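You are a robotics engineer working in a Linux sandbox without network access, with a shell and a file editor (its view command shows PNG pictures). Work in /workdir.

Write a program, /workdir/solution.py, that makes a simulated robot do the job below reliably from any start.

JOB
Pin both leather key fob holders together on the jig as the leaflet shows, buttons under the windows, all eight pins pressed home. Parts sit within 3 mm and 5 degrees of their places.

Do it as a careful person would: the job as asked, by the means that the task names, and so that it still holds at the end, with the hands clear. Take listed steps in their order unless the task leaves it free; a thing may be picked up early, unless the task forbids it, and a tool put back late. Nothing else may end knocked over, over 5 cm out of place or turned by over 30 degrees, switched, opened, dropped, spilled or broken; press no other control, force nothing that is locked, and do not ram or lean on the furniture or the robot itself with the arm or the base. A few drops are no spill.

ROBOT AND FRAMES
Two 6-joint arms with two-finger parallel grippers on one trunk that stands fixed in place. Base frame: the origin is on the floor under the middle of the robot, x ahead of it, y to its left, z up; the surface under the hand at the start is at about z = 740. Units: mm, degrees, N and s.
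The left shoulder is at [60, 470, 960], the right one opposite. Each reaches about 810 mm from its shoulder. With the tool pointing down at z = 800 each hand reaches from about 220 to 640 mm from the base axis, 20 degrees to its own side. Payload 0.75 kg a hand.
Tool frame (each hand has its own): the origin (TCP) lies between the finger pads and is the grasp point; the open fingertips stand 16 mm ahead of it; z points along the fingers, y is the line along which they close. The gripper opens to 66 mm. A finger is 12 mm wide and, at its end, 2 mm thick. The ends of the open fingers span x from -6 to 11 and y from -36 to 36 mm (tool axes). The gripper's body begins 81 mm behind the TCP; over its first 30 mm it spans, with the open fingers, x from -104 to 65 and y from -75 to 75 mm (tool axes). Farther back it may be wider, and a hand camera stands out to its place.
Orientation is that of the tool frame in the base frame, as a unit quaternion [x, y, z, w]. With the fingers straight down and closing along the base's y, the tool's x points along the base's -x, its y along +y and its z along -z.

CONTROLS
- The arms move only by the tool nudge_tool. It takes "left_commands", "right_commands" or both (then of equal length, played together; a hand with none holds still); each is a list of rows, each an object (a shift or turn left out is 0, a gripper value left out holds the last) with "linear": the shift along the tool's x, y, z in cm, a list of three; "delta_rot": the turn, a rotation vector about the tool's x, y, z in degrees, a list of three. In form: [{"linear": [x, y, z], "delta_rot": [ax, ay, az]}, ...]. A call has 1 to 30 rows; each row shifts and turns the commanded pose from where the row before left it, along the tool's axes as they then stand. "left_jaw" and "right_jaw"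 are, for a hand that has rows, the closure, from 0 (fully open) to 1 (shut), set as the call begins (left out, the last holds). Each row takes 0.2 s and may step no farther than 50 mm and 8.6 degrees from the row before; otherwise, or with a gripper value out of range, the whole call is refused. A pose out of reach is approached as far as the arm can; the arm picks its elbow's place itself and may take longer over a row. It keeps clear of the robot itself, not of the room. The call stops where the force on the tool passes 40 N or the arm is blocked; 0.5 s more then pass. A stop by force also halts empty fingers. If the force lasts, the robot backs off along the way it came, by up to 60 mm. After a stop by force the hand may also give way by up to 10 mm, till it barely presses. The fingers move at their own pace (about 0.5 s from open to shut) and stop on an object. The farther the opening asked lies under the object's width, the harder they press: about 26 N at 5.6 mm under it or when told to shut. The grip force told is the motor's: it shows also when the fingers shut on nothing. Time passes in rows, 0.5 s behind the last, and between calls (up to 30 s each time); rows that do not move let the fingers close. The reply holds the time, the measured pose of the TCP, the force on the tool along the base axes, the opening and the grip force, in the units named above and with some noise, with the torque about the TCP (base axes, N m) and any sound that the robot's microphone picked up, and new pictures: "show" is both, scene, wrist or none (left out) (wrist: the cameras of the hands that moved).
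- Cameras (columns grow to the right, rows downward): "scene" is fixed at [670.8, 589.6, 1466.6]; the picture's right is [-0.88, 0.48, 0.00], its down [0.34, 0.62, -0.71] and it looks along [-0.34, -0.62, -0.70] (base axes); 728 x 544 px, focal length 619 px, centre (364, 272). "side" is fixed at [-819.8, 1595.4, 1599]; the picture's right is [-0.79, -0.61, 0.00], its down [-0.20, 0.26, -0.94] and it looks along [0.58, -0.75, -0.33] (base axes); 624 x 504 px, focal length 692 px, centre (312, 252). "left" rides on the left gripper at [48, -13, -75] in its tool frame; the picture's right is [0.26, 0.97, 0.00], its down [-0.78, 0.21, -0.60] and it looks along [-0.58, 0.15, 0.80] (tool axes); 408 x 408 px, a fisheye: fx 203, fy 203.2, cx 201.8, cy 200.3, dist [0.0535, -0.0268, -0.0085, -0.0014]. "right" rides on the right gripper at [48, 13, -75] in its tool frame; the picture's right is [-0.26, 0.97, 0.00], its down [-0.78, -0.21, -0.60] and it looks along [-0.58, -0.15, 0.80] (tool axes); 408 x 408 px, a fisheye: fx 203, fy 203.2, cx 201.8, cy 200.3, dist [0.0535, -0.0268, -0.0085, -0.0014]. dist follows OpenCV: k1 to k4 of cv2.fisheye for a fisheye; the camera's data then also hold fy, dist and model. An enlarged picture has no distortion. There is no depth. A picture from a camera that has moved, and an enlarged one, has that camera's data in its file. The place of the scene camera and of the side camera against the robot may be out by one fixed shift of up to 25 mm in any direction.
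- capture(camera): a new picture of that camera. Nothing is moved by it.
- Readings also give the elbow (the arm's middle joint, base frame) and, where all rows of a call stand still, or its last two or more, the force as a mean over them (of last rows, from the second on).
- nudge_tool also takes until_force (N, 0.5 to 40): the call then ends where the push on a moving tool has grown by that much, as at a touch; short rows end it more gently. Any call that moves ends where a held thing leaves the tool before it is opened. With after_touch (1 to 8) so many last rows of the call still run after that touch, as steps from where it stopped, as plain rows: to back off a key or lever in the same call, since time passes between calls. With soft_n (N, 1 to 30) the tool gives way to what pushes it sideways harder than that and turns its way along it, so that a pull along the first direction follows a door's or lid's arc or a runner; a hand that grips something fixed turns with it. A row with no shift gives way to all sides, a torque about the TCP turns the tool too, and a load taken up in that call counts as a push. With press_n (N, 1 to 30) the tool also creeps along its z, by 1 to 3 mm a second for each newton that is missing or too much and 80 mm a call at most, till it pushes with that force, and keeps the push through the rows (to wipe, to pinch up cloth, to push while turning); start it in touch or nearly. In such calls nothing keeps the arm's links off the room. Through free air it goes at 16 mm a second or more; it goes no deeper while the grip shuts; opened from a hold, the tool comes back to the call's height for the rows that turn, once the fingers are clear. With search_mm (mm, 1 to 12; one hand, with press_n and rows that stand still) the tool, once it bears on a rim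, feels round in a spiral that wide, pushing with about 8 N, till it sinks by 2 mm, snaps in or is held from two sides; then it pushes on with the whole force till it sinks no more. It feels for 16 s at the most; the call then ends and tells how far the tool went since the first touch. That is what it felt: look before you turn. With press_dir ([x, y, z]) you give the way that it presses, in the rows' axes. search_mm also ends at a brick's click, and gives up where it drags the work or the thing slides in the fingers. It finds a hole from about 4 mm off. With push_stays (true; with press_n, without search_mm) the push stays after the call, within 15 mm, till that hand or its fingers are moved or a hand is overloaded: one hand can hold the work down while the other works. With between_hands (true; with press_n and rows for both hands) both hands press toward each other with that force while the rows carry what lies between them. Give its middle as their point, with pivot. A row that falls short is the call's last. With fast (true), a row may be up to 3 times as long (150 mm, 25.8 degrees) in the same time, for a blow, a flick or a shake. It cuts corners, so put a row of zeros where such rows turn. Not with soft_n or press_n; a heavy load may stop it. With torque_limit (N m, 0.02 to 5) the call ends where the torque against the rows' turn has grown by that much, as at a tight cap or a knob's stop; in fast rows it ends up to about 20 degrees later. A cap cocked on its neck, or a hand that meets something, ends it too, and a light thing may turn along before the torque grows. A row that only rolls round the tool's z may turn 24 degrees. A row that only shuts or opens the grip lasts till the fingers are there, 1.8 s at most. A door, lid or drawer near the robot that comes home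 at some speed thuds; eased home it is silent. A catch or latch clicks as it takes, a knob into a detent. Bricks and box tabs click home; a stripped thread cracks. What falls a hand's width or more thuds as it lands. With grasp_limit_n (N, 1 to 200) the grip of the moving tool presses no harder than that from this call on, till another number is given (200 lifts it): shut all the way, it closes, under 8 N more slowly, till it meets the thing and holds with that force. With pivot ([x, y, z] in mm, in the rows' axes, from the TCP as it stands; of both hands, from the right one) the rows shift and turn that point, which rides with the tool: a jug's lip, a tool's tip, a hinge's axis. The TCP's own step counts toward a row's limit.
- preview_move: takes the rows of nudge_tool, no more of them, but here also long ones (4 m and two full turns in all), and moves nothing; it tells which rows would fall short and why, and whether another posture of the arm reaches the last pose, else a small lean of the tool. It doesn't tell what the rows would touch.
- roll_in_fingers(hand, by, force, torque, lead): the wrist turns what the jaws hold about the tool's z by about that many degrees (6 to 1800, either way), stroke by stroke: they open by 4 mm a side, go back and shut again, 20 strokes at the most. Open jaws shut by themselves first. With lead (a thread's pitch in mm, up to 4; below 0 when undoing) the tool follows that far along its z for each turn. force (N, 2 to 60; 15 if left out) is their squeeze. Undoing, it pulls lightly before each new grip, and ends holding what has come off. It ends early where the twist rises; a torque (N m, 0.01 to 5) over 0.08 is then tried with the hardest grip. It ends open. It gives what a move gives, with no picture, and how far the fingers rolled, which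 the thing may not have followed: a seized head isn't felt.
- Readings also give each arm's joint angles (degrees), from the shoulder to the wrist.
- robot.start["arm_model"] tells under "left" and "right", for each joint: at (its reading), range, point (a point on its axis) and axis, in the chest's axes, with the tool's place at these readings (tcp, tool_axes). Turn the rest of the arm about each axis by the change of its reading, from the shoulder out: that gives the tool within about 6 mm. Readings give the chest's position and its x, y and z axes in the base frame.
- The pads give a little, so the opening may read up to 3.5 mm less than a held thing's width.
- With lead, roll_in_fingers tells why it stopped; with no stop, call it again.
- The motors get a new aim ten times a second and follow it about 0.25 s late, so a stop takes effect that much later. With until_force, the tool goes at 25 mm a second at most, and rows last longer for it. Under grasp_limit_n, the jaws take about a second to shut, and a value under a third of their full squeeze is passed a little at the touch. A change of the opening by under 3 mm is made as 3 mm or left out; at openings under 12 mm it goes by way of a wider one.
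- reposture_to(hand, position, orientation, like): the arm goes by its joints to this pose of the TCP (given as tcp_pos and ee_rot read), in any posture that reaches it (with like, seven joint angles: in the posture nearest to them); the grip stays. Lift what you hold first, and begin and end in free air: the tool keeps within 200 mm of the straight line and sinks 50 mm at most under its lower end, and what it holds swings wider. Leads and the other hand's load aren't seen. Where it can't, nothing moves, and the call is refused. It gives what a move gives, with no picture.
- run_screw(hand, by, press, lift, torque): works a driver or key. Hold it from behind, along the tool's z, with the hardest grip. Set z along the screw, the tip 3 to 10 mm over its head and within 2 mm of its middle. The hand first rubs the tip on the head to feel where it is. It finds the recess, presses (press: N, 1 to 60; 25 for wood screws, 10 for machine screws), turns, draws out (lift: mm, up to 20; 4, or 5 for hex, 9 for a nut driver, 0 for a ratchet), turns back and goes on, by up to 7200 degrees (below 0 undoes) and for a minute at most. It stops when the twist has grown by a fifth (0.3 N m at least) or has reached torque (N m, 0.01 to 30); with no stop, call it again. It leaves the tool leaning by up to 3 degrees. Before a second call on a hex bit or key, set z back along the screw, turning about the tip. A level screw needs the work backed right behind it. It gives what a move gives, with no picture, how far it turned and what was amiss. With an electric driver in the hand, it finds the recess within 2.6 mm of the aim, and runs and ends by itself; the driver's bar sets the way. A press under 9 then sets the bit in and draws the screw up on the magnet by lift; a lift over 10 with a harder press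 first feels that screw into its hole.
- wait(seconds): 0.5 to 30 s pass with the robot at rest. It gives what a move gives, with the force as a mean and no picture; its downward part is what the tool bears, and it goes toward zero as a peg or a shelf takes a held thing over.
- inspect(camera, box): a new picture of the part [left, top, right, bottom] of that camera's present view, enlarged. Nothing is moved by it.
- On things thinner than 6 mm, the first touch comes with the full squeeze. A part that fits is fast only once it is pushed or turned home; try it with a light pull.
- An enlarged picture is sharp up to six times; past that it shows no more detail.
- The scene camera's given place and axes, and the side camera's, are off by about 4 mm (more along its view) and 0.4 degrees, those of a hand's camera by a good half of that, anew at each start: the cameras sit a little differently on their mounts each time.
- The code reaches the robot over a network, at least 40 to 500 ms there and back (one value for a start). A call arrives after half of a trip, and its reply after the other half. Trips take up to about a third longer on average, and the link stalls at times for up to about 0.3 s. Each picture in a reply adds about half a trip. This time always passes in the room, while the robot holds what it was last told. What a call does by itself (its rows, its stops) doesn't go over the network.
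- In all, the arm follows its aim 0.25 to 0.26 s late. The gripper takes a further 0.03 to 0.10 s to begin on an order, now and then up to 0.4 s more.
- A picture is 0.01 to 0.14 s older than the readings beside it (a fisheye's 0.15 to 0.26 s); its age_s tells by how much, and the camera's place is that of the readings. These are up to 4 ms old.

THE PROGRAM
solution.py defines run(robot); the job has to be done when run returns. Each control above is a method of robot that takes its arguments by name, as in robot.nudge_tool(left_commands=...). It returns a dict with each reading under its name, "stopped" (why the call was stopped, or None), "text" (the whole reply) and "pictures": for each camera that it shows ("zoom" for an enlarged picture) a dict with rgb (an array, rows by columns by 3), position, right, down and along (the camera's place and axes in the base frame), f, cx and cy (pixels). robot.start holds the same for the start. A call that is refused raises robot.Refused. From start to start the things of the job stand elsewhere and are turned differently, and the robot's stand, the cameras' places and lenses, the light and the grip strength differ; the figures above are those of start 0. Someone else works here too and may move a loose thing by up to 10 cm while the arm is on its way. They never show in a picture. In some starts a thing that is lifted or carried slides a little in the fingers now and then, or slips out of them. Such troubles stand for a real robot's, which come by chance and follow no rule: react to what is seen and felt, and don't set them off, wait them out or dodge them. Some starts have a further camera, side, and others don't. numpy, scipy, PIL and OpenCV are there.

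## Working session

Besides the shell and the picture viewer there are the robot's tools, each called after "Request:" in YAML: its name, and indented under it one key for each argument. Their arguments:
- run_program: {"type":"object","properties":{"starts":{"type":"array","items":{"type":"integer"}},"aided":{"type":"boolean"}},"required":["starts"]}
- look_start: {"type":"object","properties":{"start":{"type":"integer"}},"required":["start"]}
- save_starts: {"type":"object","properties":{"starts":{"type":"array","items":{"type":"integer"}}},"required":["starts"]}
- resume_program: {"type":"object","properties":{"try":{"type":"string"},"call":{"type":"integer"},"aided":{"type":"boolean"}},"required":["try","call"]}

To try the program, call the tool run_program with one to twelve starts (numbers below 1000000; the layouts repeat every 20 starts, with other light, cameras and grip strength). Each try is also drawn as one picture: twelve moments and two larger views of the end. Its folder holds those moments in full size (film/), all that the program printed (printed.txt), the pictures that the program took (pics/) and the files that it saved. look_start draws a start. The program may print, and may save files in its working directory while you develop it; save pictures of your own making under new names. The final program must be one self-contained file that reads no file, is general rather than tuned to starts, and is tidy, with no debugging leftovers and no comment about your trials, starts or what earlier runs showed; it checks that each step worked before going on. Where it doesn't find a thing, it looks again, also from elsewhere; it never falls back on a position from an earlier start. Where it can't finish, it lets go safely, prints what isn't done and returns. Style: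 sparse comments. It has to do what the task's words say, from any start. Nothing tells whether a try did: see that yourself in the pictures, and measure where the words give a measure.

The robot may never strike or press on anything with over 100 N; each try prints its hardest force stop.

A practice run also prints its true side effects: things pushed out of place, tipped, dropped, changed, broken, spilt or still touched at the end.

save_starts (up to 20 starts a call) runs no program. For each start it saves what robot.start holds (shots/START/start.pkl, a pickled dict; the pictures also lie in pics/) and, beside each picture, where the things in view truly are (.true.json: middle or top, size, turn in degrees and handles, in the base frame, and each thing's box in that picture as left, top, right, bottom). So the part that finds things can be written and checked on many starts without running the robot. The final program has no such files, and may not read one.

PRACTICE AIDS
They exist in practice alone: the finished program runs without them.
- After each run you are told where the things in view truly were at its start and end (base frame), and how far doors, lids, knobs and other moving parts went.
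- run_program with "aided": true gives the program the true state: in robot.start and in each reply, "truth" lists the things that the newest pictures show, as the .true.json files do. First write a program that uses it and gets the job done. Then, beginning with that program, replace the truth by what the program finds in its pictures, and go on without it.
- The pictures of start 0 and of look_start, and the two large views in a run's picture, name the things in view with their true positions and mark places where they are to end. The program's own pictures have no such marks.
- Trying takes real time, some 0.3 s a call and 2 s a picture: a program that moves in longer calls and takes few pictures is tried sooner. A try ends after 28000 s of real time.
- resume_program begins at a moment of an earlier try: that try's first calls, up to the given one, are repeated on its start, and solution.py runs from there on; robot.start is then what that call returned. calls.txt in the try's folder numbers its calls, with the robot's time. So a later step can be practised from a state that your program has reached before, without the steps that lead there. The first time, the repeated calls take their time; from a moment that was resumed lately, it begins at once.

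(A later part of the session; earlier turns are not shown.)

View /tmp/a.png

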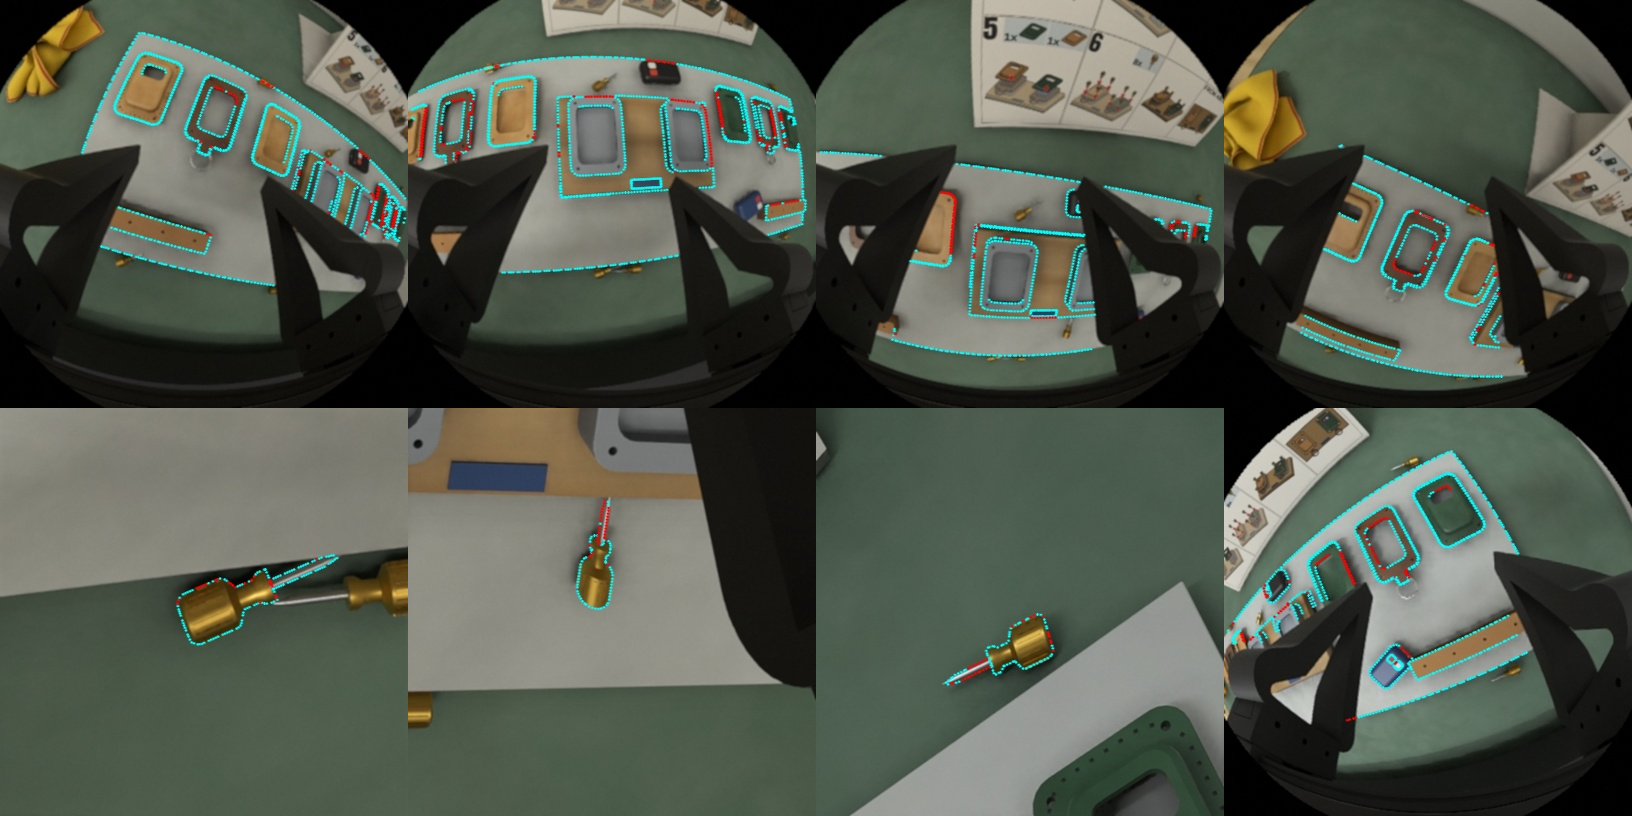

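```bash
cd /workdir && ls -la . src dev && wc -l src/* && cat src/a_geom.py src/b_model.py
```

```text
.:
total 92
drwxr-xr-x  8 agent agent  4096 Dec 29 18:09 .
drwxr-xr-x 22 root  root   4096 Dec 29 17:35 ..
drwxr-xr-x  2 agent agent  4096 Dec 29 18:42 dev
drwxr-xr-x  2 agent agent  4096 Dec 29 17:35 pics
drwxr-xr-x 15 agent agent  4096 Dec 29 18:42 runs
drwxr-xr-x 22 agent agent  4096 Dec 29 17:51 shots
-rw-r--r--  1 agent agent 58919 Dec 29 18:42 solution.py
drwxr-xr-x  2 agent agent  4096 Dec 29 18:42 src
drwxr-xr-x  3 agent agent  4096 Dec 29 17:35 start0

dev:
total 88
drwxr-xr-x 2 agent agent 4096 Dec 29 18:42 .
drwxr-xr-x 8 agent agent 4096 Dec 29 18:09 ..
-rw-r--r-- 1 agent agent 3388 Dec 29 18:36 ba.py
-rw-r--r-- 1 agent agent 1838 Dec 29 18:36 base.py
-rw-r--r-- 1 agent agent  961 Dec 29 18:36 cam.py
-rw-r--r-- 1 agent agent  586 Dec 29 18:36 dbg.py
-rw-r--r-- 1 agent agent 2473 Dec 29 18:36 e_move.py
-rw-r--r-- 1 agent agent 1015 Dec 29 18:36 e_move2.py
-rw-r--r-- 1 agent agent 1081 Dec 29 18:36 e_move3.py
-rw-r--r-- 1 agent agent  542 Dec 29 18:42 e_survey.py
-rw-r--r-- 1 agent agent 2858 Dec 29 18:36 fitfinger.py
-rw-r--r-- 1 agent agent 2296 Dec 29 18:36 fitpin.py
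-rw-r--r-- 1 agent agent 2165 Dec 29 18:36 fitrem.py
-rw-r--r-- 1 agent agent 2882 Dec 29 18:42 hooks.py
-rw-r--r-- 1 agent agent 1888 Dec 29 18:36 kin.py
-rw-r--r-- 1 agent agent 5664 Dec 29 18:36 lib0.py
-rwxr-xr-x 1 agent agent  194 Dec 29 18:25 mk.sh
-rw-r--r-- 1 agent agent  610 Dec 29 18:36 mont.py
-rw-r--r-- 1 agent agent  972 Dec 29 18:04 ortho.txt
-rw-r--r-- 1 agent agent  668 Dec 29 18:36 scene0.py
-rwxr-xr-x 1 agent agent  191 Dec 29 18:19 x.sh

src:
total 76
drwxr-xr-x 2 agent agent  4096 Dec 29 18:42 .
drwxr-xr-x 8 agent agent  4096 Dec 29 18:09 ..
-rw-r--r-- 1 agent agent  3185 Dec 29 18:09 a_geom.py
-rw-r--r-- 1 agent agent  9065 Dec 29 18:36 b_model.py
-rw-r--r-- 1 agent agent 14398 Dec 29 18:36 c_vision.py
-rw-r--r-- 1 agent agent 12685 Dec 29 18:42 d_arm.py
-rw-r--r-- 1 agent agent 10071 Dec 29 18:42 e_bench.py
-rw-r--r-- 1 agent agent  3816 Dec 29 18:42 f_plan.py
-rw-r--r-- 1 agent agent  2275 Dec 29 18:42 g_job.py
  114 src/a_geom.py
  207 src/b_model.py
  273 src/c_vision.py
  266 src/d_arm.py
  204 src/e_bench.py
   72 src/f_plan.py
   52 src/g_job.py
 1188 total
"""Pins two leather key fob holders together on their jig.

Millimetres and degrees throughout. The arms' readings are only a first guess: every grasp and
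every placing is steered by fitting a 3D model of the kit to the hand cameras' pictures.
"""
import math

import cv2
import numpy as np
from scipy.spatial import ConvexHull
from scipy.spatial.transform import Rotation

UP = np.array([0.0, 0.0, 1.0])


# ---------------------------------------------------------------- geometry

def unit(v):
    v = np.asarray(v, float)
    return v / (np.linalg.norm(v, axis=-1, keepdims=True) + 1e-12)


def turn(v):
    return cv2.Rodrigues(np.radians(np.asarray(v, float)))[0]


def turn_of(R):
    return np.degrees(Rotation.from_matrix(R).as_rotvec())


def rot_y(a):
    c, s = math.cos(math.radians(a)), math.sin(math.radians(a))
    return np.array([[c, 0, s], [0, 1, 0], [-s, 0, c]])


def rot_z(a):
    c, s = math.cos(math.radians(a)), math.sin(math.radians(a))
    return np.array([[c, -s, 0], [s, c, 0], [0, 0, 1]])


def pose(p=(0, 0, 0), R=None):
    M = np.eye(4)
    M[:3, 3] = p
    if R is not None:
        M[:3, :3] = R
    return M


def inv(M):
    return pose(-M[:3, :3].T @ M[:3, 3], M[:3, :3].T)


def apply(M, X):
    return np.asarray(X, float) @ M[:3, :3].T + M[:3, 3]


def shifted(M, d):
    return pose(M[:3, 3] + d, M[:3, :3])


def twist(x, centre):
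    """The motion that turns by x[3:] about centre and shifts by x[:3]."""
    R = turn(x[3:])
    return pose(centre + x[:3] - R @ centre, R)


def gap_between(A, B):
    """Shift and turn that lead from pose A to pose B, in base axes."""
    return np.r_[B[:3, 3] - A[:3, 3], turn_of(B[:3, :3] @ A[:3, :3].T)]


def yaw_of(M):
    return math.degrees(math.atan2(M[1, 0], M[0, 0]))


def lean_of(M):
    return math.degrees(math.acos(np.clip(M[2, 2], -1, 1)))


def wrap(a):
    return (a + 180) % 360 - 180


def frame_along(z):
    z = unit(z)
    x = unit(np.cross(UP, z)) if abs(z[2]) < 0.99 else unit(np.cross([0, 1, 0], z))
    return np.column_stack([x, np.cross(z, x), z])


def outline(a, b, r, z, centre=(0, 0), n=6):
    """A rounded rectangle of half sizes a and b, anticlockwise."""
    pts = []
    for k, (sx, sy) in enumerate(((1, 1), (-1, 1), (-1, -1), (1, -1))):
        for t in (np.linspace(0, 90, n + 1) if r > 0 else [45]):
            t = math.radians(t + 90 * k)
            pts.append([centre[0] + sx * (a - r) + r * math.cos(t), centre[1] + sy * (b - r) + r * math.sin(t), z])
    pts = np.array(pts)
    return pts[np.linalg.norm(pts - np.roll(pts, 1, 0), axis=1) > 1e-6]


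def ring(r, z, centre=(0, 0), n=24):
    t = np.arange(n) * 2 * np.pi / n
    return np.column_stack([centre[0] + r * np.cos(t), centre[1] + r * np.sin(t), np.full(n, float(z))])


def along_loop(loop, step):
    """Evenly spaced points on a closed line, and its direction at each."""
    seg = np.roll(loop, -1, 0) - loop
    length = np.linalg.norm(seg, axis=1)
    ends = np.r_[0, np.cumsum(length)]
    n = max(8, int(round(ends[-1] / step)))
    s = (np.arange(n) + 0.5) * ends[-1] / n
    i = np.searchsorted(ends, s) - 1
    return loop[i] + seg[i] * ((s - ends[i]) / length[i])[:, None], unit(seg[i])


# ---------------------------------------------------------------- the kit's shapes

# Colours as a share of the board's.
COLOURS = {
    "board": (1, 1, 1), "table": (.5, .6, .52), "wood": (.78, .6, .42), "ply": (.7, .55, .35),
    "nest": (.7, .72, .77), "label": (.33, .4, .55), "tan": (1, .76, .49), "green": (.28, .41, .31),
    "brown": (.6, .42, .33), "rack": (.97, .72, .48), "black": (.2, .2, .2), "blue": (.26, .33, .5),
    "red": (1.15, .4, .3), "white": (1.25, 1.25, 1.25), "brass": (.8, .6, .24), "steel": (.85, .85, .85),
    "finger": (.15, .15, .15), "paper": (1.35, 1.3, 1.2)}
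LOG_COLOUR = {name: np.log(c) for name, c in COLOURS.items()}

TABLE_Z, BOARD_Z, NEST_Z, NEST_Y = 740.0, 752.0, 784.0, 56.0
BOARD_X, BOARD_Y = (-165.0, 115.0), 380.0
HOLES = [(x, y) for x in (36.5, -36.5) for y in (21.5, -21.5)]
FLANGE, WELT = 2.5, 5.0
PIN_RADIUS, PIN_TOP, PIN_COLLAR, PIN_TIP = 6.1, 6.5, -16.0, -34.5
PAD = np.array([3.5, 0.0, 16.0])  # middle of the fingertips' ends, in tool axes


def planes_of(points):
    eq = ConvexHull(points).equations
    eq = eq[np.unique(np.round(eq, 3) + 0.0, axis=0, return_index=True)[1]]
    return eq[:, :3], -eq[:, 3]


def prism(a, b, r, z0, z1, centre=(0, 0)):
    return np.vstack([outline(a, b, r, z0, centre, 3), outline(a, b, r, z1, centre, 3)])


class Solid:
    """A convex piece, perhaps with a convex pocket. A smooth one is seen by its silhouette."""

    def __init__(self, points, colour, pocket=None, smooth=False):
        self.points, self.colour, self.smooth = np.array(points, float), colour, smooth
        self.normals, self.offsets = planes_of(self.points)
        self.pocket = None if pocket is None else planes_of(pocket)
        self.centre = (self.points.min(0) + self.points.max(0)) / 2
        self.radius = np.linalg.norm(self.points - self.centre, axis=1).max()

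    def hit(self, origin, rays):
        """Distance along each ray to this solid (inf for a miss) and the normal there."""
        near, far, face, _ = clip_rays(self.normals, self.offsets, origin, rays)
        normal = self.normals[face]
        if self.pocket is not None:
            p_near, p_far, _, p_face = clip_rays(*self.pocket, origin, rays)
            inside = (p_near < near) & (p_far > near)
            near = np.where(inside, p_far, near)
            normal = np.where(inside[:, None], -self.pocket[0][p_face], normal)
        return np.where((near < far) & (near > 0), near, np.inf), normal


def clip_rays(normals, offsets, origin, rays):
    slope = rays @ normals.T
    slope[np.abs(slope) < 1e-9] = 1e-9
    t = (offsets - normals @ origin) / slope
    entering, leaving = np.where(slope < 0, t, -np.inf), np.where(slope > 0, t, np.inf)
    i, j, rows = entering.argmax(1), leaving.argmin(1), np.arange(len(rays))
    return entering[rows, i], leaving[rows, j], i, j


class Shape:
    """Solids, and the lines on them that show as edges. A line with an ink encloses a flat mark.

    The bulk, where given, is what the hands keep off in place of the solids.
    """

    def __init__(self):
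        self.solids, self.lines, self.bulk = [], [], None

    def add(self, solid):
        self.solids.append(solid)
        return self

    def line(self, loop, ink=None, step=1.0):
        points, directions = along_loop(loop, step)
        self.lines.append((points, directions, ink, np.linalg.norm(np.ptp(loop, axis=0))))
        return self

    def block(self, a, b, r, z0, z1, colour, centre=(0, 0), pocket=None, foot=True, step=1.0):
        cut = None if pocket is None else prism(*pocket[:3], pocket[3], z1 + 1, centre)
        self.add(Solid(prism(a, b, r, z0, z1, centre), colour, cut))
        self.line(outline(a, b, r, z1, centre), step=step)
        if foot:
            self.line(outline(a, b, r, z0, centre), step=step)
        if pocket is not None:
            self.line(outline(*pocket[:3], z1, centre), step=step)
        return self

    def holes(self, places, z, colour, r=1.6):
        for place in places:
            self.line(ring(r, z, place), LOG_COLOUR[colour] - 0.8, 0.5)
        return self


def platform_shape():
    return Shape().add(Solid(box((-300, 205), (-620, 620), (TABLE_Z, 845)), "finger"))


def board_shape():
    middle, half = sum(BOARD_X) / 2, (BOARD_X[1] - BOARD_X[0]) / 2
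    s = Shape().add(Solid(prism(700, 900, 0, TABLE_Z - 20, TABLE_Z), "table"))
    s.block(half, BOARD_Y, 0, BOARD_Z - 0.3, BOARD_Z, "board", (middle, 0), foot=False, step=3)
    return s.add(Solid(prism(half, BOARD_Y, 0, TABLE_Z, BOARD_Z - 0.3, (middle, 0)), "ply"))


def rack_shape():
    s = Shape().block(12, 74, 0, 0, 21.2, "rack", foot=False, step=2)
    return s.holes([(0, y) for y in (-57, -19, 19, 57)], 21.2, "rack", 1.7)


def jig_shape():
    """Its origin lies between the nests, level with their tops."""
    s = Shape().block(60, 100, 0, -32, -28, "black", (-6, 0), step=2)
    s.add(Solid(np.vstack([prism(59, 98, 0, -28, -15.5, (-6, 0)), outline(57.5, 96.5, 0, -14, (-6, 0))]),
                "wood", smooth=True))
    s.line(outline(5.1, 18.2, 0, -13.5, (-56, 0)), LOG_COLOUR["label"])
    for y in (NEST_Y, -NEST_Y):
        s.block(44, 29, 10, -14, 0, "nest", (0, y), (32.8, 21.3, 8, -5))
        s.holes([(hx, y + hy) for hx, hy in HOLES], 0, "nest", 1.5)
    return s


def plain_shape(colour):
    s = Shape().block(44, 29, 10, 0, FLANGE, colour, pocket=(29.7, 18.2, 7, -2))
    s.add(Solid(prism(32.25, 20.75, 8, -4.5, 0), colour, prism(29.7, 18.2, 7, -2, 1)))
    return s.holes(HOLES, FLANGE, colour)


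def welt_shape():
    s = Shape().block(44, 29, 10, 0, WELT, "brown", pocket=(29.7, 18.2, 7, -1))
    s.block(8, 7, 3, 0, WELT, "brown", (-48, 0)).holes(HOLES, WELT, "brown")
    s.bulk = [solid.points for solid in s.solids] + [ring(13, WELT, (-64, 0))]
    return s


def window_shape(colour):
    s = Shape().block(44, 29, 10, 0, FLANGE, colour).holes(HOLES, FLANGE, colour)
    dome = np.vstack([prism(32.25, 20.75, 8, FLANGE, 10), outline(30.25, 18.75, 7, 12, n=3)])
    s.add(Solid(dome, colour, prism(8.1, 13, 4, 0, 13, (14.8, 0))))
    return s.line(outline(8.1, 13, 4, 11.7, (14.8, 0)))


def remote_shape(colour):
    body = [outline(22.1 + 6.9 * math.cos(t), 10.5 + 6.9 * math.cos(t), 0.7 + 6.9 * math.cos(t),
                    side * (2 + 6.9 * math.sin(t)), n=5)
            for side in (1, -1) for t in np.radians(np.linspace(0, 90, 6))]
    s = Shape().add(Solid(np.vstack(body), colour, smooth=True))
    for y, ink in ((5.67, "red"), (-5.67, "white")):
        s.line(outline(5.05, 4.6, 2.4, 9.6, (14.6, y)), LOG_COLOUR[ink], 0.7)
    return s


def pin_shape():
    """Its z runs from the tip to the head, its origin is the middle of the head."""
    s = Shape()
    head = [(4.9, PIN_TOP), (5.8, 5.4), (PIN_RADIUS, 4.5), (PIN_RADIUS, -4.8), (5.7, -5.8), (2.8, -7.7)]
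    for colour, profile in (("brass", head), ("brass", [(2.75, -7.7), (2.75, -11.9)]),
                            ("brass", [(2.75, -11.9), (3.85, -13.7), (3.85, PIN_COLLAR)]),
                            ("steel", [(1.12, PIN_COLLAR), (1.12, -29.7), (0.12, PIN_TIP)])):
        s.add(Solid(np.vstack([ring(r, z, n=20) for r, z in profile]), colour, smooth=True))
    return s


def leaflet_shape():
    """Its origin is the middle of its lower edge."""
    lean = pose(R=rot_y(30))
    s = Shape().add(Solid(apply(lean, box((0, 2), (-218, 218), (0, 291))), "paper"))
    s.line(apply(lean, [[0, -218, 0], [0, 218, 0], [0, 218, 291], [0, -218, 291]]), step=4)
    s.bulk = [apply(lean, box((-12, 2), (-235, 235), (z, z + 8))) for z in range(0, 310, 8)]
    return s


def box(xs, ys, zs):
    return np.array([[x, y, z] for x in xs for y in ys for z in zs], float)


def finger_shape(side):
    """In tool axes, for shut jaws; the first solid is the wedge that grips."""
    def section(back):
        return box((PAD[0] + 5 + 0.2 * back, PAD[0] - 5 - 0.35 * back),
                   (side * (0.1 * back - 0.13), side * (1.5 + 0.455 * back)), [PAD[2] - back])
    s = Shape().add(Solid(np.vstack([section(0), section(62)]), "finger", smooth=True))
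    knuckle = [[20 + 11.5 * math.cos(t), side * y, -53 + 11.5 * math.sin(t)] for t in np.arange(10) * np.pi / 5
               for y in (7, 34)]
    return s.add(Solid(np.vstack([knuckle, box((-29, 27), (side * 6, side * 34), (-48, -80))]), "finger"))


def palm_shape(side):
    s = Shape().add(Solid(box((-24, 27), (-77, 77), (-78, -104)), "finger"))
    s.add(Solid(box((-35, 35), (-35, 35), (-104, -230)), "finger"))
    s.add(Solid([[x, y, z] for y in (-28, 28) for x, z in ((-107, -96), (-122, -124), (-80, -146), (-20, -130),
                                                           (-20, -100))], "finger"))
    return s.add(Solid(box((27, 64), (-13 * side - 13, -13 * side + 13), (-70, -100)), "finger"))


class Body:
    def __init__(self, kind, shape, place, side=0):
        self.kind, self.shape, self.pose, self.side = kind, shape, place, side

    def __str__(self):
        return f"{self.shape.solids[0].colour} {self.kind}"

    @property
    def at(self):
        return self.pose[:3, 3]
```

```bash
cd /workdir && cat src/c_vision.py src/d_arm.py
```

```text
# ---------------------------------------------------------------- fitting the model to pictures

class View:
    """A picture with its lens, and the camera's pose as read and as it is now believed to be."""

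    def __init__(self, picture):
        self.rgb = np.asarray(picture["rgb"]).astype(np.float32)
        self.size = np.array(self.rgb.shape[1::-1])
        self.focal = np.array([picture["f"], picture.get("fy", picture["f"])], float)
        self.centre = np.array([picture["cx"], picture["cy"]], float)
        self.dist = picture["dist"] if picture.get("model") == "fisheye" else None
        u, _, vt = np.linalg.svd(np.column_stack([picture["right"], picture["down"], picture["along"]]))
        self.read = pose(picture["position"], u @ vt)
        self.pose = self.read.copy()

    def bend(self, angle):
        k, a2 = self.dist, angle * angle
        return angle * (1 + a2 * (k[0] + a2 * (k[1] + a2 * (k[2] + a2 * k[3]))))

    def project(self, X):
        """Pixels of points in the base frame, and whether each is in the picture."""
        X = (np.asarray(X, float) - self.pose[:3, 3]) @ self.pose[:3, :3]
        side = np.hypot(X[..., 0], X[..., 1]) + 1e-9
        angle = np.arctan2(side, X[..., 2])
        capped = np.minimum(angle, 1.3)
        radius = np.tan(capped) if self.dist is None else self.bend(capped)
        uv = X[..., :2] * (radius / side)[..., None] * self.focal + self.centre
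        return uv, (angle < 1.08) & np.all((uv > 3) & (uv < self.size - 3), axis=-1)

    def rays(self, uv):
        """Unit rays through pixels, in the base frame."""
        xy = (np.asarray(uv, float) - self.centre) / self.focal
        radius = np.linalg.norm(xy, axis=-1) + 1e-9
        if self.dist is None:
            angle = np.arctan(radius)
        else:
            table = np.linspace(0, 1.3, 400)
            angle = np.interp(radius, self.bend(table), table)
        d = np.concatenate([xy * (np.sin(angle) / radius)[..., None], np.cos(angle)[..., None]], axis=-1)
        return d @ self.pose[:3, :3].T

    def on_plane(self, uv, z):
        d = self.rays(uv)
        return self.pose[:3, 3] + d * ((z - self.pose[2, 3]) / np.minimum(d[..., 2], -1e-3))[..., None]

    def sample(self, uv):
        uv = (uv - 0.5).astype(np.float32)
        return cv2.remap(self.rgb, uv[..., 0], uv[..., 1], cv2.INTER_LINEAR, borderMode=cv2.BORDER_REPLICATE)


def cast(bodies, origin, rays):
    """What each ray meets first: distance, number of the body, expected log colour."""
    depth, owner, colour = np.full(len(rays), np.inf), np.full(len(rays), -1), np.zeros((len(rays), 3))
    for k, body in enumerate(bodies):
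        R = body.pose[:3, :3]
        o, d = (origin - body.at) @ R, rays @ R
        for solid in body.shape.solids:
            to = solid.centre - o
            i = np.flatnonzero(to @ to - np.maximum(d @ to, 0) ** 2 < solid.radius ** 2)
            if len(i):
                t, normal = solid.hit(o, d[i])
                first = t < depth[i]
                i = i[first]
                depth[i], owner[i] = t[first], k
                shade = 0.0 if solid.smooth else 0.4 * (np.clip(normal[first] @ R[2], 0, 1)[:, None] - 1)
                colour[i] = LOG_COLOUR[solid.colour] + shade
    return depth, owner, colour


def silhouette(solid, eye):
    local = (solid.points - eye) @ frame_along(solid.centre - eye)
    flat = (1000 * local[:, :2] / np.maximum(local[:, 2:], 1)).astype(np.float32)
    return along_loop(solid.points[cv2.convexHull(flat, returnPoints=False)[:, 0]], 0.6)


TONE = np.array([[1 / 3, 1 / 3, 1 / 3], [1, -1, 0], [0, 1, -1]]) / np.array([[0.25], [0.1], [0.1]])


class Edges:
    """Visible edge points of some bodies in a view, each with a search line across it."""

    def __init__(self, view, bodies, scene, reach, spacing=5.0):
        self.view, eye = view, view.pose[:3, 3]
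        X, D, ink, size, who, line = [], [], [], [], [], []
        for body in bodies:
            lines = body.shape.lines + [silhouette(s, apply(inv(body.pose), eye)) + (None, 99)
                                        for s in body.shape.solids if s.smooth]
            for n, (points, directions, mark, extent) in enumerate(lines):
                X.append(apply(body.pose, points))
                D.append(directions @ body.pose[:3, :3].T)
                ink.append(np.broadcast_to(np.nan if mark is None else mark, (len(points), 3)))
                size.append(np.full(len(points), extent))
                who.append(np.full(len(points), scene.index(body)))
                line.append(np.full(len(points), n))
        X, D, ink, size, who, line = (np.concatenate(a) for a in (X, D, ink, size, who, line))
        uv, seen = view.project(X)
        marked = ~np.isnan(ink[:, 0])
        distance = np.linalg.norm(X - eye, axis=1)
        seen &= size * view.focal[0] / distance > 7
        run = np.cumsum(np.minimum(np.linalg.norm(np.diff(uv, axis=0, prepend=uv[:1]), axis=1)
                                   * np.where(marked, 2, 1), spacing) / spacing).astype(int)
        i = np.flatnonzero(seen & (np.diff(run, prepend=-1) > 0))
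        X, D, ink, who, line, uv, marked, distance = (a[i] for a in (X, D, ink, who, line, uv, marked, distance))
        tangent = unit(view.project(X + 0.05 * D)[0] - uv)
        across = np.column_stack([tangent[:, 1], -tangent[:, 0]])
        inward = view.project(X + 0.05 * np.cross(UP, D))[0] - uv
        across[marked & (np.sum(inward * across, 1) < 0)] *= -1
        n = len(X)
        depth, owner, colour = cast(scene, eye, view.rays(np.vstack([uv + 1.5 * across, uv - 1.5 * across])))
        depth, owner = depth.reshape(2, n), owner.reshape(2, n)
        step = np.where(marked[:, None], ink, colour[:n]) - colour[n:]
        slack = 1.5 + 6 * distance / view.focal[0]
        mine = (owner == who) & (np.abs(depth - distance) < np.where(marked, slack, slack + 5))
        keep = mine.any(0) & (depth.min(0) > distance - slack - np.where(marked, 0, 5)) & (owner.min(0) >= 0)
        keep &= np.linalg.norm(step @ TONE.T, axis=1) > 0.5
        self.X, self.uv, self.across, self.tangent = X[keep], uv[keep], across[keep], tangent[keep]
        self.who, self.line, self.marked = who[keep], line[keep], marked[keep]
        self.offsets = np.arange(-reach, reach + 1.0)
        if keep.any():
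            self.measure(step[keep] @ TONE.T)

    def __len__(self):
        return len(self.X)

    def measure(self, expected):
        """How well each place on each search line matches the expected change of colour."""
        t = np.arange(self.offsets[0] - 2, self.offsets[-1] + 3)
        line = self.uv[:, None] + t[None, :, None] * self.across[:, None]
        side = np.where(self.marked, 0.4, 1.2)[:, None, None] * self.tangent[:, None]
        rgb = sum(self.view.sample(line + k * side) for k in (-1, 0, 1)) / 3
        tone = np.log(rgb + 6) @ TONE.T
        change = tone[:, 4:] - tone[:, :-4]
        strength = np.linalg.norm(expected, axis=1)[:, None]
        agree = np.einsum("ntc,nc->nt", change, expected) / strength
        cosine = agree / (np.linalg.norm(change, axis=2) + 1e-6)
        self.score = np.clip(agree / np.maximum(0.6 * strength, 0.8), 0, 1) * np.clip(cosine, 0, 1) ** 2
        slope = np.linalg.norm(rgb[:, 2:] - rgb[:, :-2], axis=2)
        before, middle, after = slope[:, :-2], slope[:, 1:-1], slope[:, 2:]
        peak = (middle >= before) & (middle > after)
        self.places = self.offsets + np.where(peak, 0.5 * (before - after) / np.minimum(before - 2 * middle + after, -1e-6), 0)
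        self.peaks = np.where(peak, self.score, 0)

    def jacobian(self, centre):
        """Pixels across the edge for each mm and degree that the points move about centre."""
        g = np.column_stack([np.sum((self.view.project(self.X + 0.05 * e)[0] - self.uv) * self.across, 1) / 0.05
                             for e in np.eye(3)])
        return np.hstack([g, np.radians(np.cross(self.X - centre, g))])


def search(edges, J, spread, rng):
    """The motion, within the prior's spread, that lays most edge points on matching edges."""
    score, reach = np.vstack([e.score for e in edges]), int(edges[0].offsets[-1])
    pick = rng.permutation(len(J))[:450]
    score, A = score[pick].astype(np.float32), (J[pick] @ spread).astype(np.float32)
    rows = np.arange(len(A))[None]
    mean, root = np.zeros(spread.shape[1]), np.eye(spread.shape[1])
    for _ in range(9):
        width = float(np.clip(0.3 * np.sqrt(np.median(np.sum((A @ root) ** 2, 1))), 0.7, 6))
        field = cv2.GaussianBlur(cv2.dilate(score, np.ones((1, 2 * int(width) + 1))), (0, 1), width)
        field[:, [0, -1]] = field.mean(1, keepdims=True)
        z = mean + rng.standard_normal((700, len(mean))) @ root.T
        index = np.clip(np.rint(z.astype(np.float32) @ A.T), -reach, reach).astype(int) + reach
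        merit = field[rows, index].mean(1) - 0.003 * np.sum(z * z, 1)
        best = z[np.argsort(-merit)[:35]]
        mean, root = best.mean(0), np.linalg.cholesky(1.3 * np.cov(best.T) + 1e-6 * np.eye(len(mean)))
    return mean


class Fit:
    """Outcome of a fit: share of edge points matched, their number, and the pose's information."""

    def __init__(self, share=0.0, count=0, information=None, centre=None):
        self.share, self.count, self.centre = share, count, centre
        self.information = np.zeros((6, 6)) if information is None else information


def fit(views, bodies, scene, centre, spread, move, rounds=3):
    """Finds the motion of the bodies against the views; move(M) carries out each step of it.

    The columns of spread are one standard deviation of the motion (shift, turn about centre).
    """
    rng = np.random.default_rng(0)
    total, result = np.zeros(spread.shape[1]), Fit()
    for k in range(rounds):
        reach = 5
        if k < rounds - 1:
            probe = [Edges(v, bodies, scene, 1, 15) for v in views]
            wander = [np.linalg.norm(e.jacobian(centre) @ spread, axis=1) for e in probe if len(e)]
            if not wander:
                return Fit()
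            reach = int(np.clip(2.5 * np.percentile(np.concatenate(wander), 80) / 4 ** k, 5, 90))
        edges = [e for e in (Edges(v, bodies, scene, reach) for v in views) if len(e)]
        if sum(map(len, edges)) < 8:
            return Fit()
        J = np.vstack([e.jacobian(centre) for e in edges])
        places, peaks = np.vstack([e.places for e in edges]), np.vstack([e.peaks for e in edges])
        A, rows = J @ spread, np.arange(len(J))
        z = search(edges, J, spread / 4 ** k, rng) / 4 ** k if reach > 6 else np.zeros(len(total))
        for width in (3, 2.5, 2, 1.5, 1.2, 1, 1):
            miss = places - (A @ z)[:, None]
            liking = peaks / (1 + (miss / width) ** 2) ** 2
            j = liking.argmax(1)
            w = 0.3 * liking[rows, j]
            z = np.linalg.solve((A.T * w) @ A + np.eye(len(z)), (A.T * w) @ places[rows, j] - total)
        total += z
        move(twist(spread @ z, centre))
        matched = (np.abs(miss[rows, j]) < 1.5) & (peaks[rows, j] > 0.25)
        result = Fit(matched.mean(), int(matched.sum()), (J.T * w) @ J, centre)
    return result


def spread_of(shift, angle):
    return np.diag(np.r_[np.broadcast_to(shift, 3), np.broadcast_to(angle, 3)].astype(float))


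def fit_camera(views, bodies, scene, centre, spread, rounds=3, riders=()):
    """Moves the views, and the bodies that ride with them, until they see the bodies where they are."""
    def move(M):
        for thing in (*views, *riders):
            thing.pose = inv(M) @ thing.pose
    return fit(views, bodies, scene, centre, spread, move, rounds)


def fit_body(views, body, scene, spread, rounds=3, centre=None):
    def move(M):
        body.pose = M @ body.pose
    others = [b for b in scene if b is not body]
    return fit(views, [body], others + [body], body.at.copy() if centre is None else centre, spread, move, rounds)


def board_colour(view, scene):
    """The log colour of the board in this picture, which everything else is judged against."""
    uv = (np.mgrid[0:1:40j, 0:1:40j].reshape(2, -1).T * 0.9 + 0.05) * view.size
    colour = cast(scene, view.pose[:3, 3], view.rays(uv))[2]
    seen = np.log(view.sample(uv[None])[0] + 6) - colour
    on_board = np.all(np.abs(colour) < 0.01, axis=1) & view.project(view.pose[:3, 3] + view.rays(uv))[1]
    return np.median(seen[on_board] if on_board.sum() > 20 else seen, axis=0)


def spot(view, body, scene, low, high, count):
    """Poses between two corners on the bench where the picture has the body's colour in the body's form."""
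    cell, solid = 1.5, body.shape.solids[0]
    level = body.at[2] + solid.centre[2] * body.pose[2, 2]
    x, y = np.meshgrid(np.arange(low[0], high[0], cell), np.arange(low[1], high[1], cell), indexing="ij")
    uv, seen = view.project(np.stack([x, y, np.full(x.shape, level)], -1))
    off = np.log(view.sample(uv) + 6) - board_colour(view, scene) - LOG_COLOUR[solid.colour]
    yellower = off[..., 1] - off[..., 2]
    if solid.colour == "brass":
        yellower = np.minimum(yellower - 0.1, 0)
    unlike = (off.mean(-1) / 0.6) ** 2 + ((off[..., 0] - off[..., 1]) / 0.2) ** 2 + (yellower / 0.25) ** 2
    likeness = (np.exp(-unlike / 2) * seen).astype(np.float32)

    n = int(np.linalg.norm(solid.points, axis=1).max() / cell) + 12
    grid = np.mgrid[-n:n + 1, -n:n + 1, 0:1].reshape(3, -1).T * cell
    scores, yaws = [], np.arange(0, 360, 15)
    for yaw in yaws:
        turned = Body(body.kind, body.shape, pose(R=rot_z(yaw) @ body.pose[:3, :3]))
        _, owner, colour = cast([turned], 1000 * UP, unit(grid - 1000 * UP))
        hue = colour - LOG_COLOUR[solid.colour]
        inside = ((owner == 0) & (np.ptp(hue, axis=1) < 0.01)).reshape(2 * n + 1, -1).astype(np.float32)
        around = cv2.dilate(inside, np.ones((9, 9))) - cv2.dilate(inside, np.ones((3, 3)))
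        scores.append(cv2.filter2D(likeness, -1, inside / inside.sum() - around / around.sum()))
    best, found = np.max(scores, axis=0), []
    for _ in range(count):
        i, j = np.unravel_index(best.argmax(), best.shape)
        if best[i, j] < 0.18:
            break
        yaw = yaws[np.argmax([s[i, j] for s in scores])]
        found.append(pose([x[i, j], y[i, j], body.at[2]], rot_z(yaw) @ body.pose[:3, :3]))
        best[np.hypot(x - x[i, j], y - y[i, j]) < 0.6 * solid.radius + 6] = 0
    return found


# ---------------------------------------------------------------- the arms

def hinge(axis, angles):
    """Turns about the y (1) or z (2) axis, for any number of angles."""
    c, s = np.cos(np.radians(angles)), np.sin(np.radians(angles))
    i, j = (axis + 1) % 3, (axis + 2) % 3
    R = np.zeros(np.shape(angles) + (3, 3))
    R[..., axis, axis], R[..., i, i], R[..., j, j], R[..., i, j], R[..., j, i] = 1, c, c, -s, s
    return R


class Chain:
    """An arm's kinematics. Its angles are zero with the arm stretched straight up."""

    def __init__(self, start, side):
        model = start["arm_model"][side]
        P = np.array(model["point"]) + start["chest position"]
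        upper = P[3] - P[1]
        self.shoulder = P[1]
        self.lengths = [np.linalg.norm(upper), np.linalg.norm(P[5] - P[3]), math.dist(model["tcp"], model["point"][5])]
        sign = math.copysign(1, model["axis"][0][2])
        crank = math.degrees(math.atan2(math.hypot(*upper[:2]), upper[2])) - model["at"][1]
        self.signs, self.zeros = np.array([sign, 1, 1, sign, 1, sign]), np.array([0, crank, -crank, 0, 0, 0])
        self.low, self.high = (np.delete(model["range"], 2, 0) + self.zeros[:, None]).T
        self.low[2], self.low[4] = 14, 6

    def as_read(self, q):
        return np.insert((q - self.zeros) * self.signs, 2, 0).tolist()

    def links(self, q):
        """The tool's pose, and each joint's axis and a point on it."""
        R, p, axes, points = np.eye(3), self.shoulder, [], []
        for k, (axis, length) in enumerate(zip((2, 1, 1, 2, 1, 2), (0, *self.lengths[:2], 0, self.lengths[2], 0))):
            R = R @ hinge(axis, q[..., k])
            axes.append(R[..., axis])
            points.append(p + 0 * R[..., 2])
            p = p + R[..., 2] * length
        M = np.zeros(R.shape[:-2] + (4, 4))
        M[..., :3, :3], M[..., :3, 3], M[..., 3, 3] = R, p, 1
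        return M, np.stack(axes, -2), np.stack(points, -2)

    def forward(self, q):
        return self.links(q)[0]

    def jacobian(self, q):
        M, axes, points = self.links(q)
        return np.hstack([np.radians(np.cross(axes, M[:3, 3] - points)), axes]).T

    def levers(self, q):
        """How the hand's weight loads each joint."""
        M, axes, points = self.links(q)
        weight = M[..., :3, :] @ [-25, 0, -110, 1]
        return np.cross(weight[..., None, :] - points, axes)[..., 2] / [500, 500, 300, 100, 100, 100]

    def inverse(self, M):
        a, b, c = self.lengths
        w = M[..., :3, 3] - M[..., :3, 2] * c - self.shoulder
        d = np.minimum(np.linalg.norm(w, axis=-1), a + b - 1e-6)
        heading = np.degrees(np.arctan2(w[..., 1], w[..., 0]))
        slope = np.degrees(np.arctan2(np.hypot(w[..., 0], w[..., 1]), w[..., 2]))
        upper = slope - np.degrees(np.arccos((a * a + d * d - b * b) / (2 * a * d)))
        fore = slope + np.degrees(np.arccos((b * b + d * d - a * a) / (2 * b * d)))
        W = np.swapaxes(hinge(2, heading) @ hinge(1, fore), -1, -2) @ M[..., :3, :3]
        wrist = [np.arctan2(W[..., 1, 2], W[..., 0, 2]), np.arccos(np.clip(W[..., 2, 2], -1, 1)),
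                 np.arctan2(W[..., 2, 1], -W[..., 2, 0])]
        return np.stack([heading, upper, fore - upper, *np.degrees(wrist)], -1)

    def room(self, q):
        """Degrees to the nearest limit, a straight elbow or wrist included."""
        return np.minimum(q - self.low, self.high - q).min(-1)


class Calibration:
    """Where the tool truly is at given joint readings, learnt from the pictures by a Kalman filter.

    The state: a passing and a lasting offset of each joint, its sag, the shoulder's place, the tool's mount.
    """
    SPREAD = np.r_[0.1, 0.1, 0.1, 0.25, 0.2, 0.25, 1.5, 1.5, 1.5, 2, 2, 2, 0.01, 1.5, 1.5, 1.5, 1.5, 0.5,
                   20, 20, 5, 1.5, 1.5, 1.5, 0.4, 0.4, 0.4]

    def __init__(self, chain):
        self.chain, self.x, self.P = chain, np.zeros(len(self.SPREAD)), np.diag(self.SPREAD ** 2)

    def offsets(self, q):
        return self.x[:6] + self.x[6:12] + self.x[12:18] * self.chain.levers(q)

    def true_pose(self, q):
        M = self.chain.forward(q + self.offsets(q))
        return pose(self.x[18:21]) @ M @ twist(self.x[21:], np.zeros(3))

    def joints_for(self, T):
        true = self.chain.inverse(pose(-self.x[18:21]) @ T @ inv(twist(self.x[21:], np.zeros(3))))
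        q = true - self.offsets(true - self.offsets(true))
        q[..., 2] *= true[..., 2] > 8
        return q

    def slopes(self, q):
        J, R = self.chain.jacobian(q + self.offsets(q)), self.true_pose(q)[:3, :3]
        return np.hstack([J, J, J * self.chain.levers(q), np.eye(6, 3), np.kron(np.eye(2), R)])

    def spread(self, q):
        H = self.slopes(q)
        return np.linalg.cholesky(H @ self.P @ H.T + 1e-6 * np.eye(6))

    def age(self, travel):
        keep = math.exp(-travel / 150)
        self.x[:6] *= keep
        self.P[:6] *= keep
        self.P[:, :6] *= keep
        self.P[:6, :6] += np.diag(self.SPREAD[:6] ** 2) * (1 - keep ** 2)

    def doubt(self, factor):
        self.P[:6, :6] += np.diag((factor * self.SPREAD[:6]) ** 2)

    def learn(self, q, seen, information):
        floor = np.diag([0.1, 0.1, 0.1, 0.04, 0.04, 0.04]) ** 2
        H = self.slopes(q)
        S = H @ self.P @ H.T
        for _ in range(2):
            self.x += self.P @ H.T @ np.linalg.solve(S + 1e-5 * np.eye(6), gap_between(self.true_pose(q), seen))
        noise = np.linalg.inv(information + 1e-6 * np.eye(6)) + floor
        self.P -= self.P @ H.T @ np.linalg.solve(S + noise, H @ self.P)
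        self.P = (self.P + self.P.T) / 2


class Arm:
    """Moves are planned in joint angles and sent as rows, with each joint's friction allowed for."""

    def __init__(self, robot, side):
        self.robot, self.side, self.sign = robot, side, 1 if side == "left" else -1
        self.chain = Chain(robot.start, side)
        self.calibration = Calibration(self.chain)
        self.sag, self.play = np.array([0, 0.45, -0.1, 0, 0.2, 0]), np.array([0.12, 0.85, 0.3, 0.12, 0.17, 0.15])
        self.q, self.way = None, np.zeros(6)
        self.note(robot.start)
        self.command = self.q.copy()
        self.lens = View(robot.start["pictures"][side])
        self.camera = inv(self.read) @ self.lens.read
        self.camera_as_read = self.camera.copy()
        self.fingers = [Body("finger", finger_shape(k), pose(), k) for k in (1, -1)]
        self.palm = Body("palm", palm_shape(self.sign), pose())
        self.held, self.hold = None, None

    def note(self, reply):
        def get(name):
            return np.array(reply[f"{self.side}_{name}"], float)
        self.reply, self.gap = reply, float(get("finger_gap"))
        self.force = get("mean force" if f"{self.side}_mean force" in reply else "ft_force")
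        self.note_pose(pose(get("tcp_pos"), Rotation.from_quat(get("ee_rot")).as_matrix()))

    def note_pose(self, read):
        before, self.read, self.q = self.q, read, self.chain.inverse(read)
        if before is not None:
            self.calibration.age(1 + np.abs(self.q - before) @ [8, 8, 6, 3, 3, 1.5])

    @property
    def pose(self):
        return self.calibration.true_pose(self.q)

    def riders(self):
        """The hand's own parts and what it holds, each put where it now is."""
        T = self.palm.pose = self.pose
        for finger in self.fingers:
            finger.pose = T @ pose([0, finger.side * self.gap / 2, 0])
        if self.held:
            self.held.pose = T @ self.hold
        return self.fingers + [self.palm] + [self.held] * bool(self.held)

    def send(self, waypoints, still=0, opening=None, **options):
        """Commands these joint angles, a row each. Returns why the arm stopped early, or None."""
        rows, M = [], self.chain.forward(self.command)
        for q in waypoints:
            N = self.chain.forward(q)
            step, M = inv(M) @ N, N
            rows.append({"linear": (step[:3, 3] / 10).tolist(), "delta_rot": turn_of(step[:3, :3]).round(6).tolist()})
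        rows += [{"linear": [0, 0, 0]}] * still
        if opening is not None:
            options[f"{self.side}_jaw"] = float(np.clip(1 - opening / 66, 0, 1))
        for k in range(0, len(rows), 30):
            self.note(self.robot.nudge_tool(**{f"{self.side}_commands": rows[k:k + 30]}, **options))
            if self.reply["stopped"]:
                self.command = self.q.copy()
                return self.reply["stopped"]
        if waypoints:
            self.command = waypoints[-1]
        return None

    def line(self, a, b, step):
        """Joint angles from a to b, close enough for one row each."""
        for n in range(1 + int(np.abs(b - a).max() / 9), 200):
            points = np.linspace(a, b, n + 1)
            M = self.chain.forward(points)
            turned = Rotation.from_matrix(M[1:, :3, :3] @ np.swapaxes(M[:-1, :3, :3], 1, 2)).magnitude()
            if np.linalg.norm(np.diff(M[:, :3, 3], axis=0), axis=1).max() < step and np.degrees(turned.max()) < 8:
                break
        return list(points[1:])

    def learn_friction(self, q, command):
        """A joint that has moved rests at the edge of its play, behind its command."""
        way = np.sign(self.q - q)
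        moved = (np.abs(self.q - q) > 0.1) & (way == np.sign(self.command - command))
        surprise = np.clip(self.q - self.command - self.sag + way * self.play, -1, 1) * moved
        self.play = np.clip(self.play - 0.15 * way * surprise * (way == -self.way), 0.05, 1.3)
        self.sag += 0.6 * surprise
        self.way = np.where(moved, way, self.way)

    def follow(self, path, step=40, free=True, **options):
        """Goes through these joint angles; free says that nothing will be touched."""
        waypoints, q, command = [], self.q, self.command
        for goal in path:
            before, moving = (q, command), np.abs(goal - q) > 0.05
            lag = np.where(moving, self.sag - np.sign(goal - q) * self.play, q - command)
            if np.abs(goal - q).max() > 0.5 and np.abs(q - lag - command).max() > 0.5:
                waypoints += self.line(command, q - lag, 45)
                command = q - lag
            waypoints += self.line(command, goal - lag, step)
            q, command = goal, goal - lag
        stopped = self.send(waypoints, **options)
        if free and not stopped:
            self.learn_friction(*before)
        return stopped

    def straight(self, T):
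        """Joint angles along the straight way to a true pose."""
        here = self.pose
        way = gap_between(here, T)
        n = int(max(np.linalg.norm(way[:3]) / 25, np.linalg.norm(way[3:]) / 10)) + 1
        return [self.calibration.joints_for(twist(way * k / n, here[:3, 3]) @ here) for k in range(1, n + 1)]

    def move(self, T, **options):
        return self.follow(self.straight(T), **options)

    def slide(self, shift, step=5, **options):
        """Shifts the command without turning it, which the arm follows more exactly than any turn."""
        M, n = self.chain.forward(self.command), int(np.linalg.norm(shift) / step) + 1
        return self.send([self.chain.inverse(shifted(M, np.multiply(shift, k / n))) for k in range(1, n + 1)], **options)

    def trim(self, point, goal, free=True, **options):
        """Brings a point given in tool axes to goal by a slide, chosen with each joint's play in mind."""
        T, q, command = self.pose, self.q, self.command
        J = self.chain.jacobian(q + self.calibration.offsets(q))
        at_point = J[:3] + np.radians(np.cross(J[3:].T, T[:3, :3] @ point)).T
        per_shift = np.linalg.inv(self.chain.jacobian(command))[:, :3]
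        lag = np.clip(q - command - self.sag, -self.play, self.play)
        wanted, rng = goal - apply(T, point), np.random.default_rng(0)
        shift = wanted
        for width in (8, 4, 2, 1, 0.4, 0.15):
            tries = shift + np.vstack([np.zeros(3), width * rng.standard_normal((400, 3))])
            slack = lag - tries @ per_shift.T
            moves = np.clip(slack, -self.play, self.play) - slack
            miss = (moves @ at_point.T - wanted) * [1, 1, 0.3]
            shift = tries[np.argmin(np.sum(miss ** 2, 1) + 0.003 * np.sum((tries - wanted) ** 2, 1))]
        stopped = self.slide(shift, **options)
        if free and not stopped:
            self.learn_friction(q, command)
        return stopped

    def set_jaws(self, opening, **options):
        return self.send([], 4, opening, **options)


def tool_axes(heading, tilt, roll=0.0):
    """Fingers down, leaning toward heading by tilt; with no roll the camera trails on the low side."""
    return hinge(2, heading) @ hinge(1, 180 - np.asarray(tilt, float)) @ hinge(2, roll)
```

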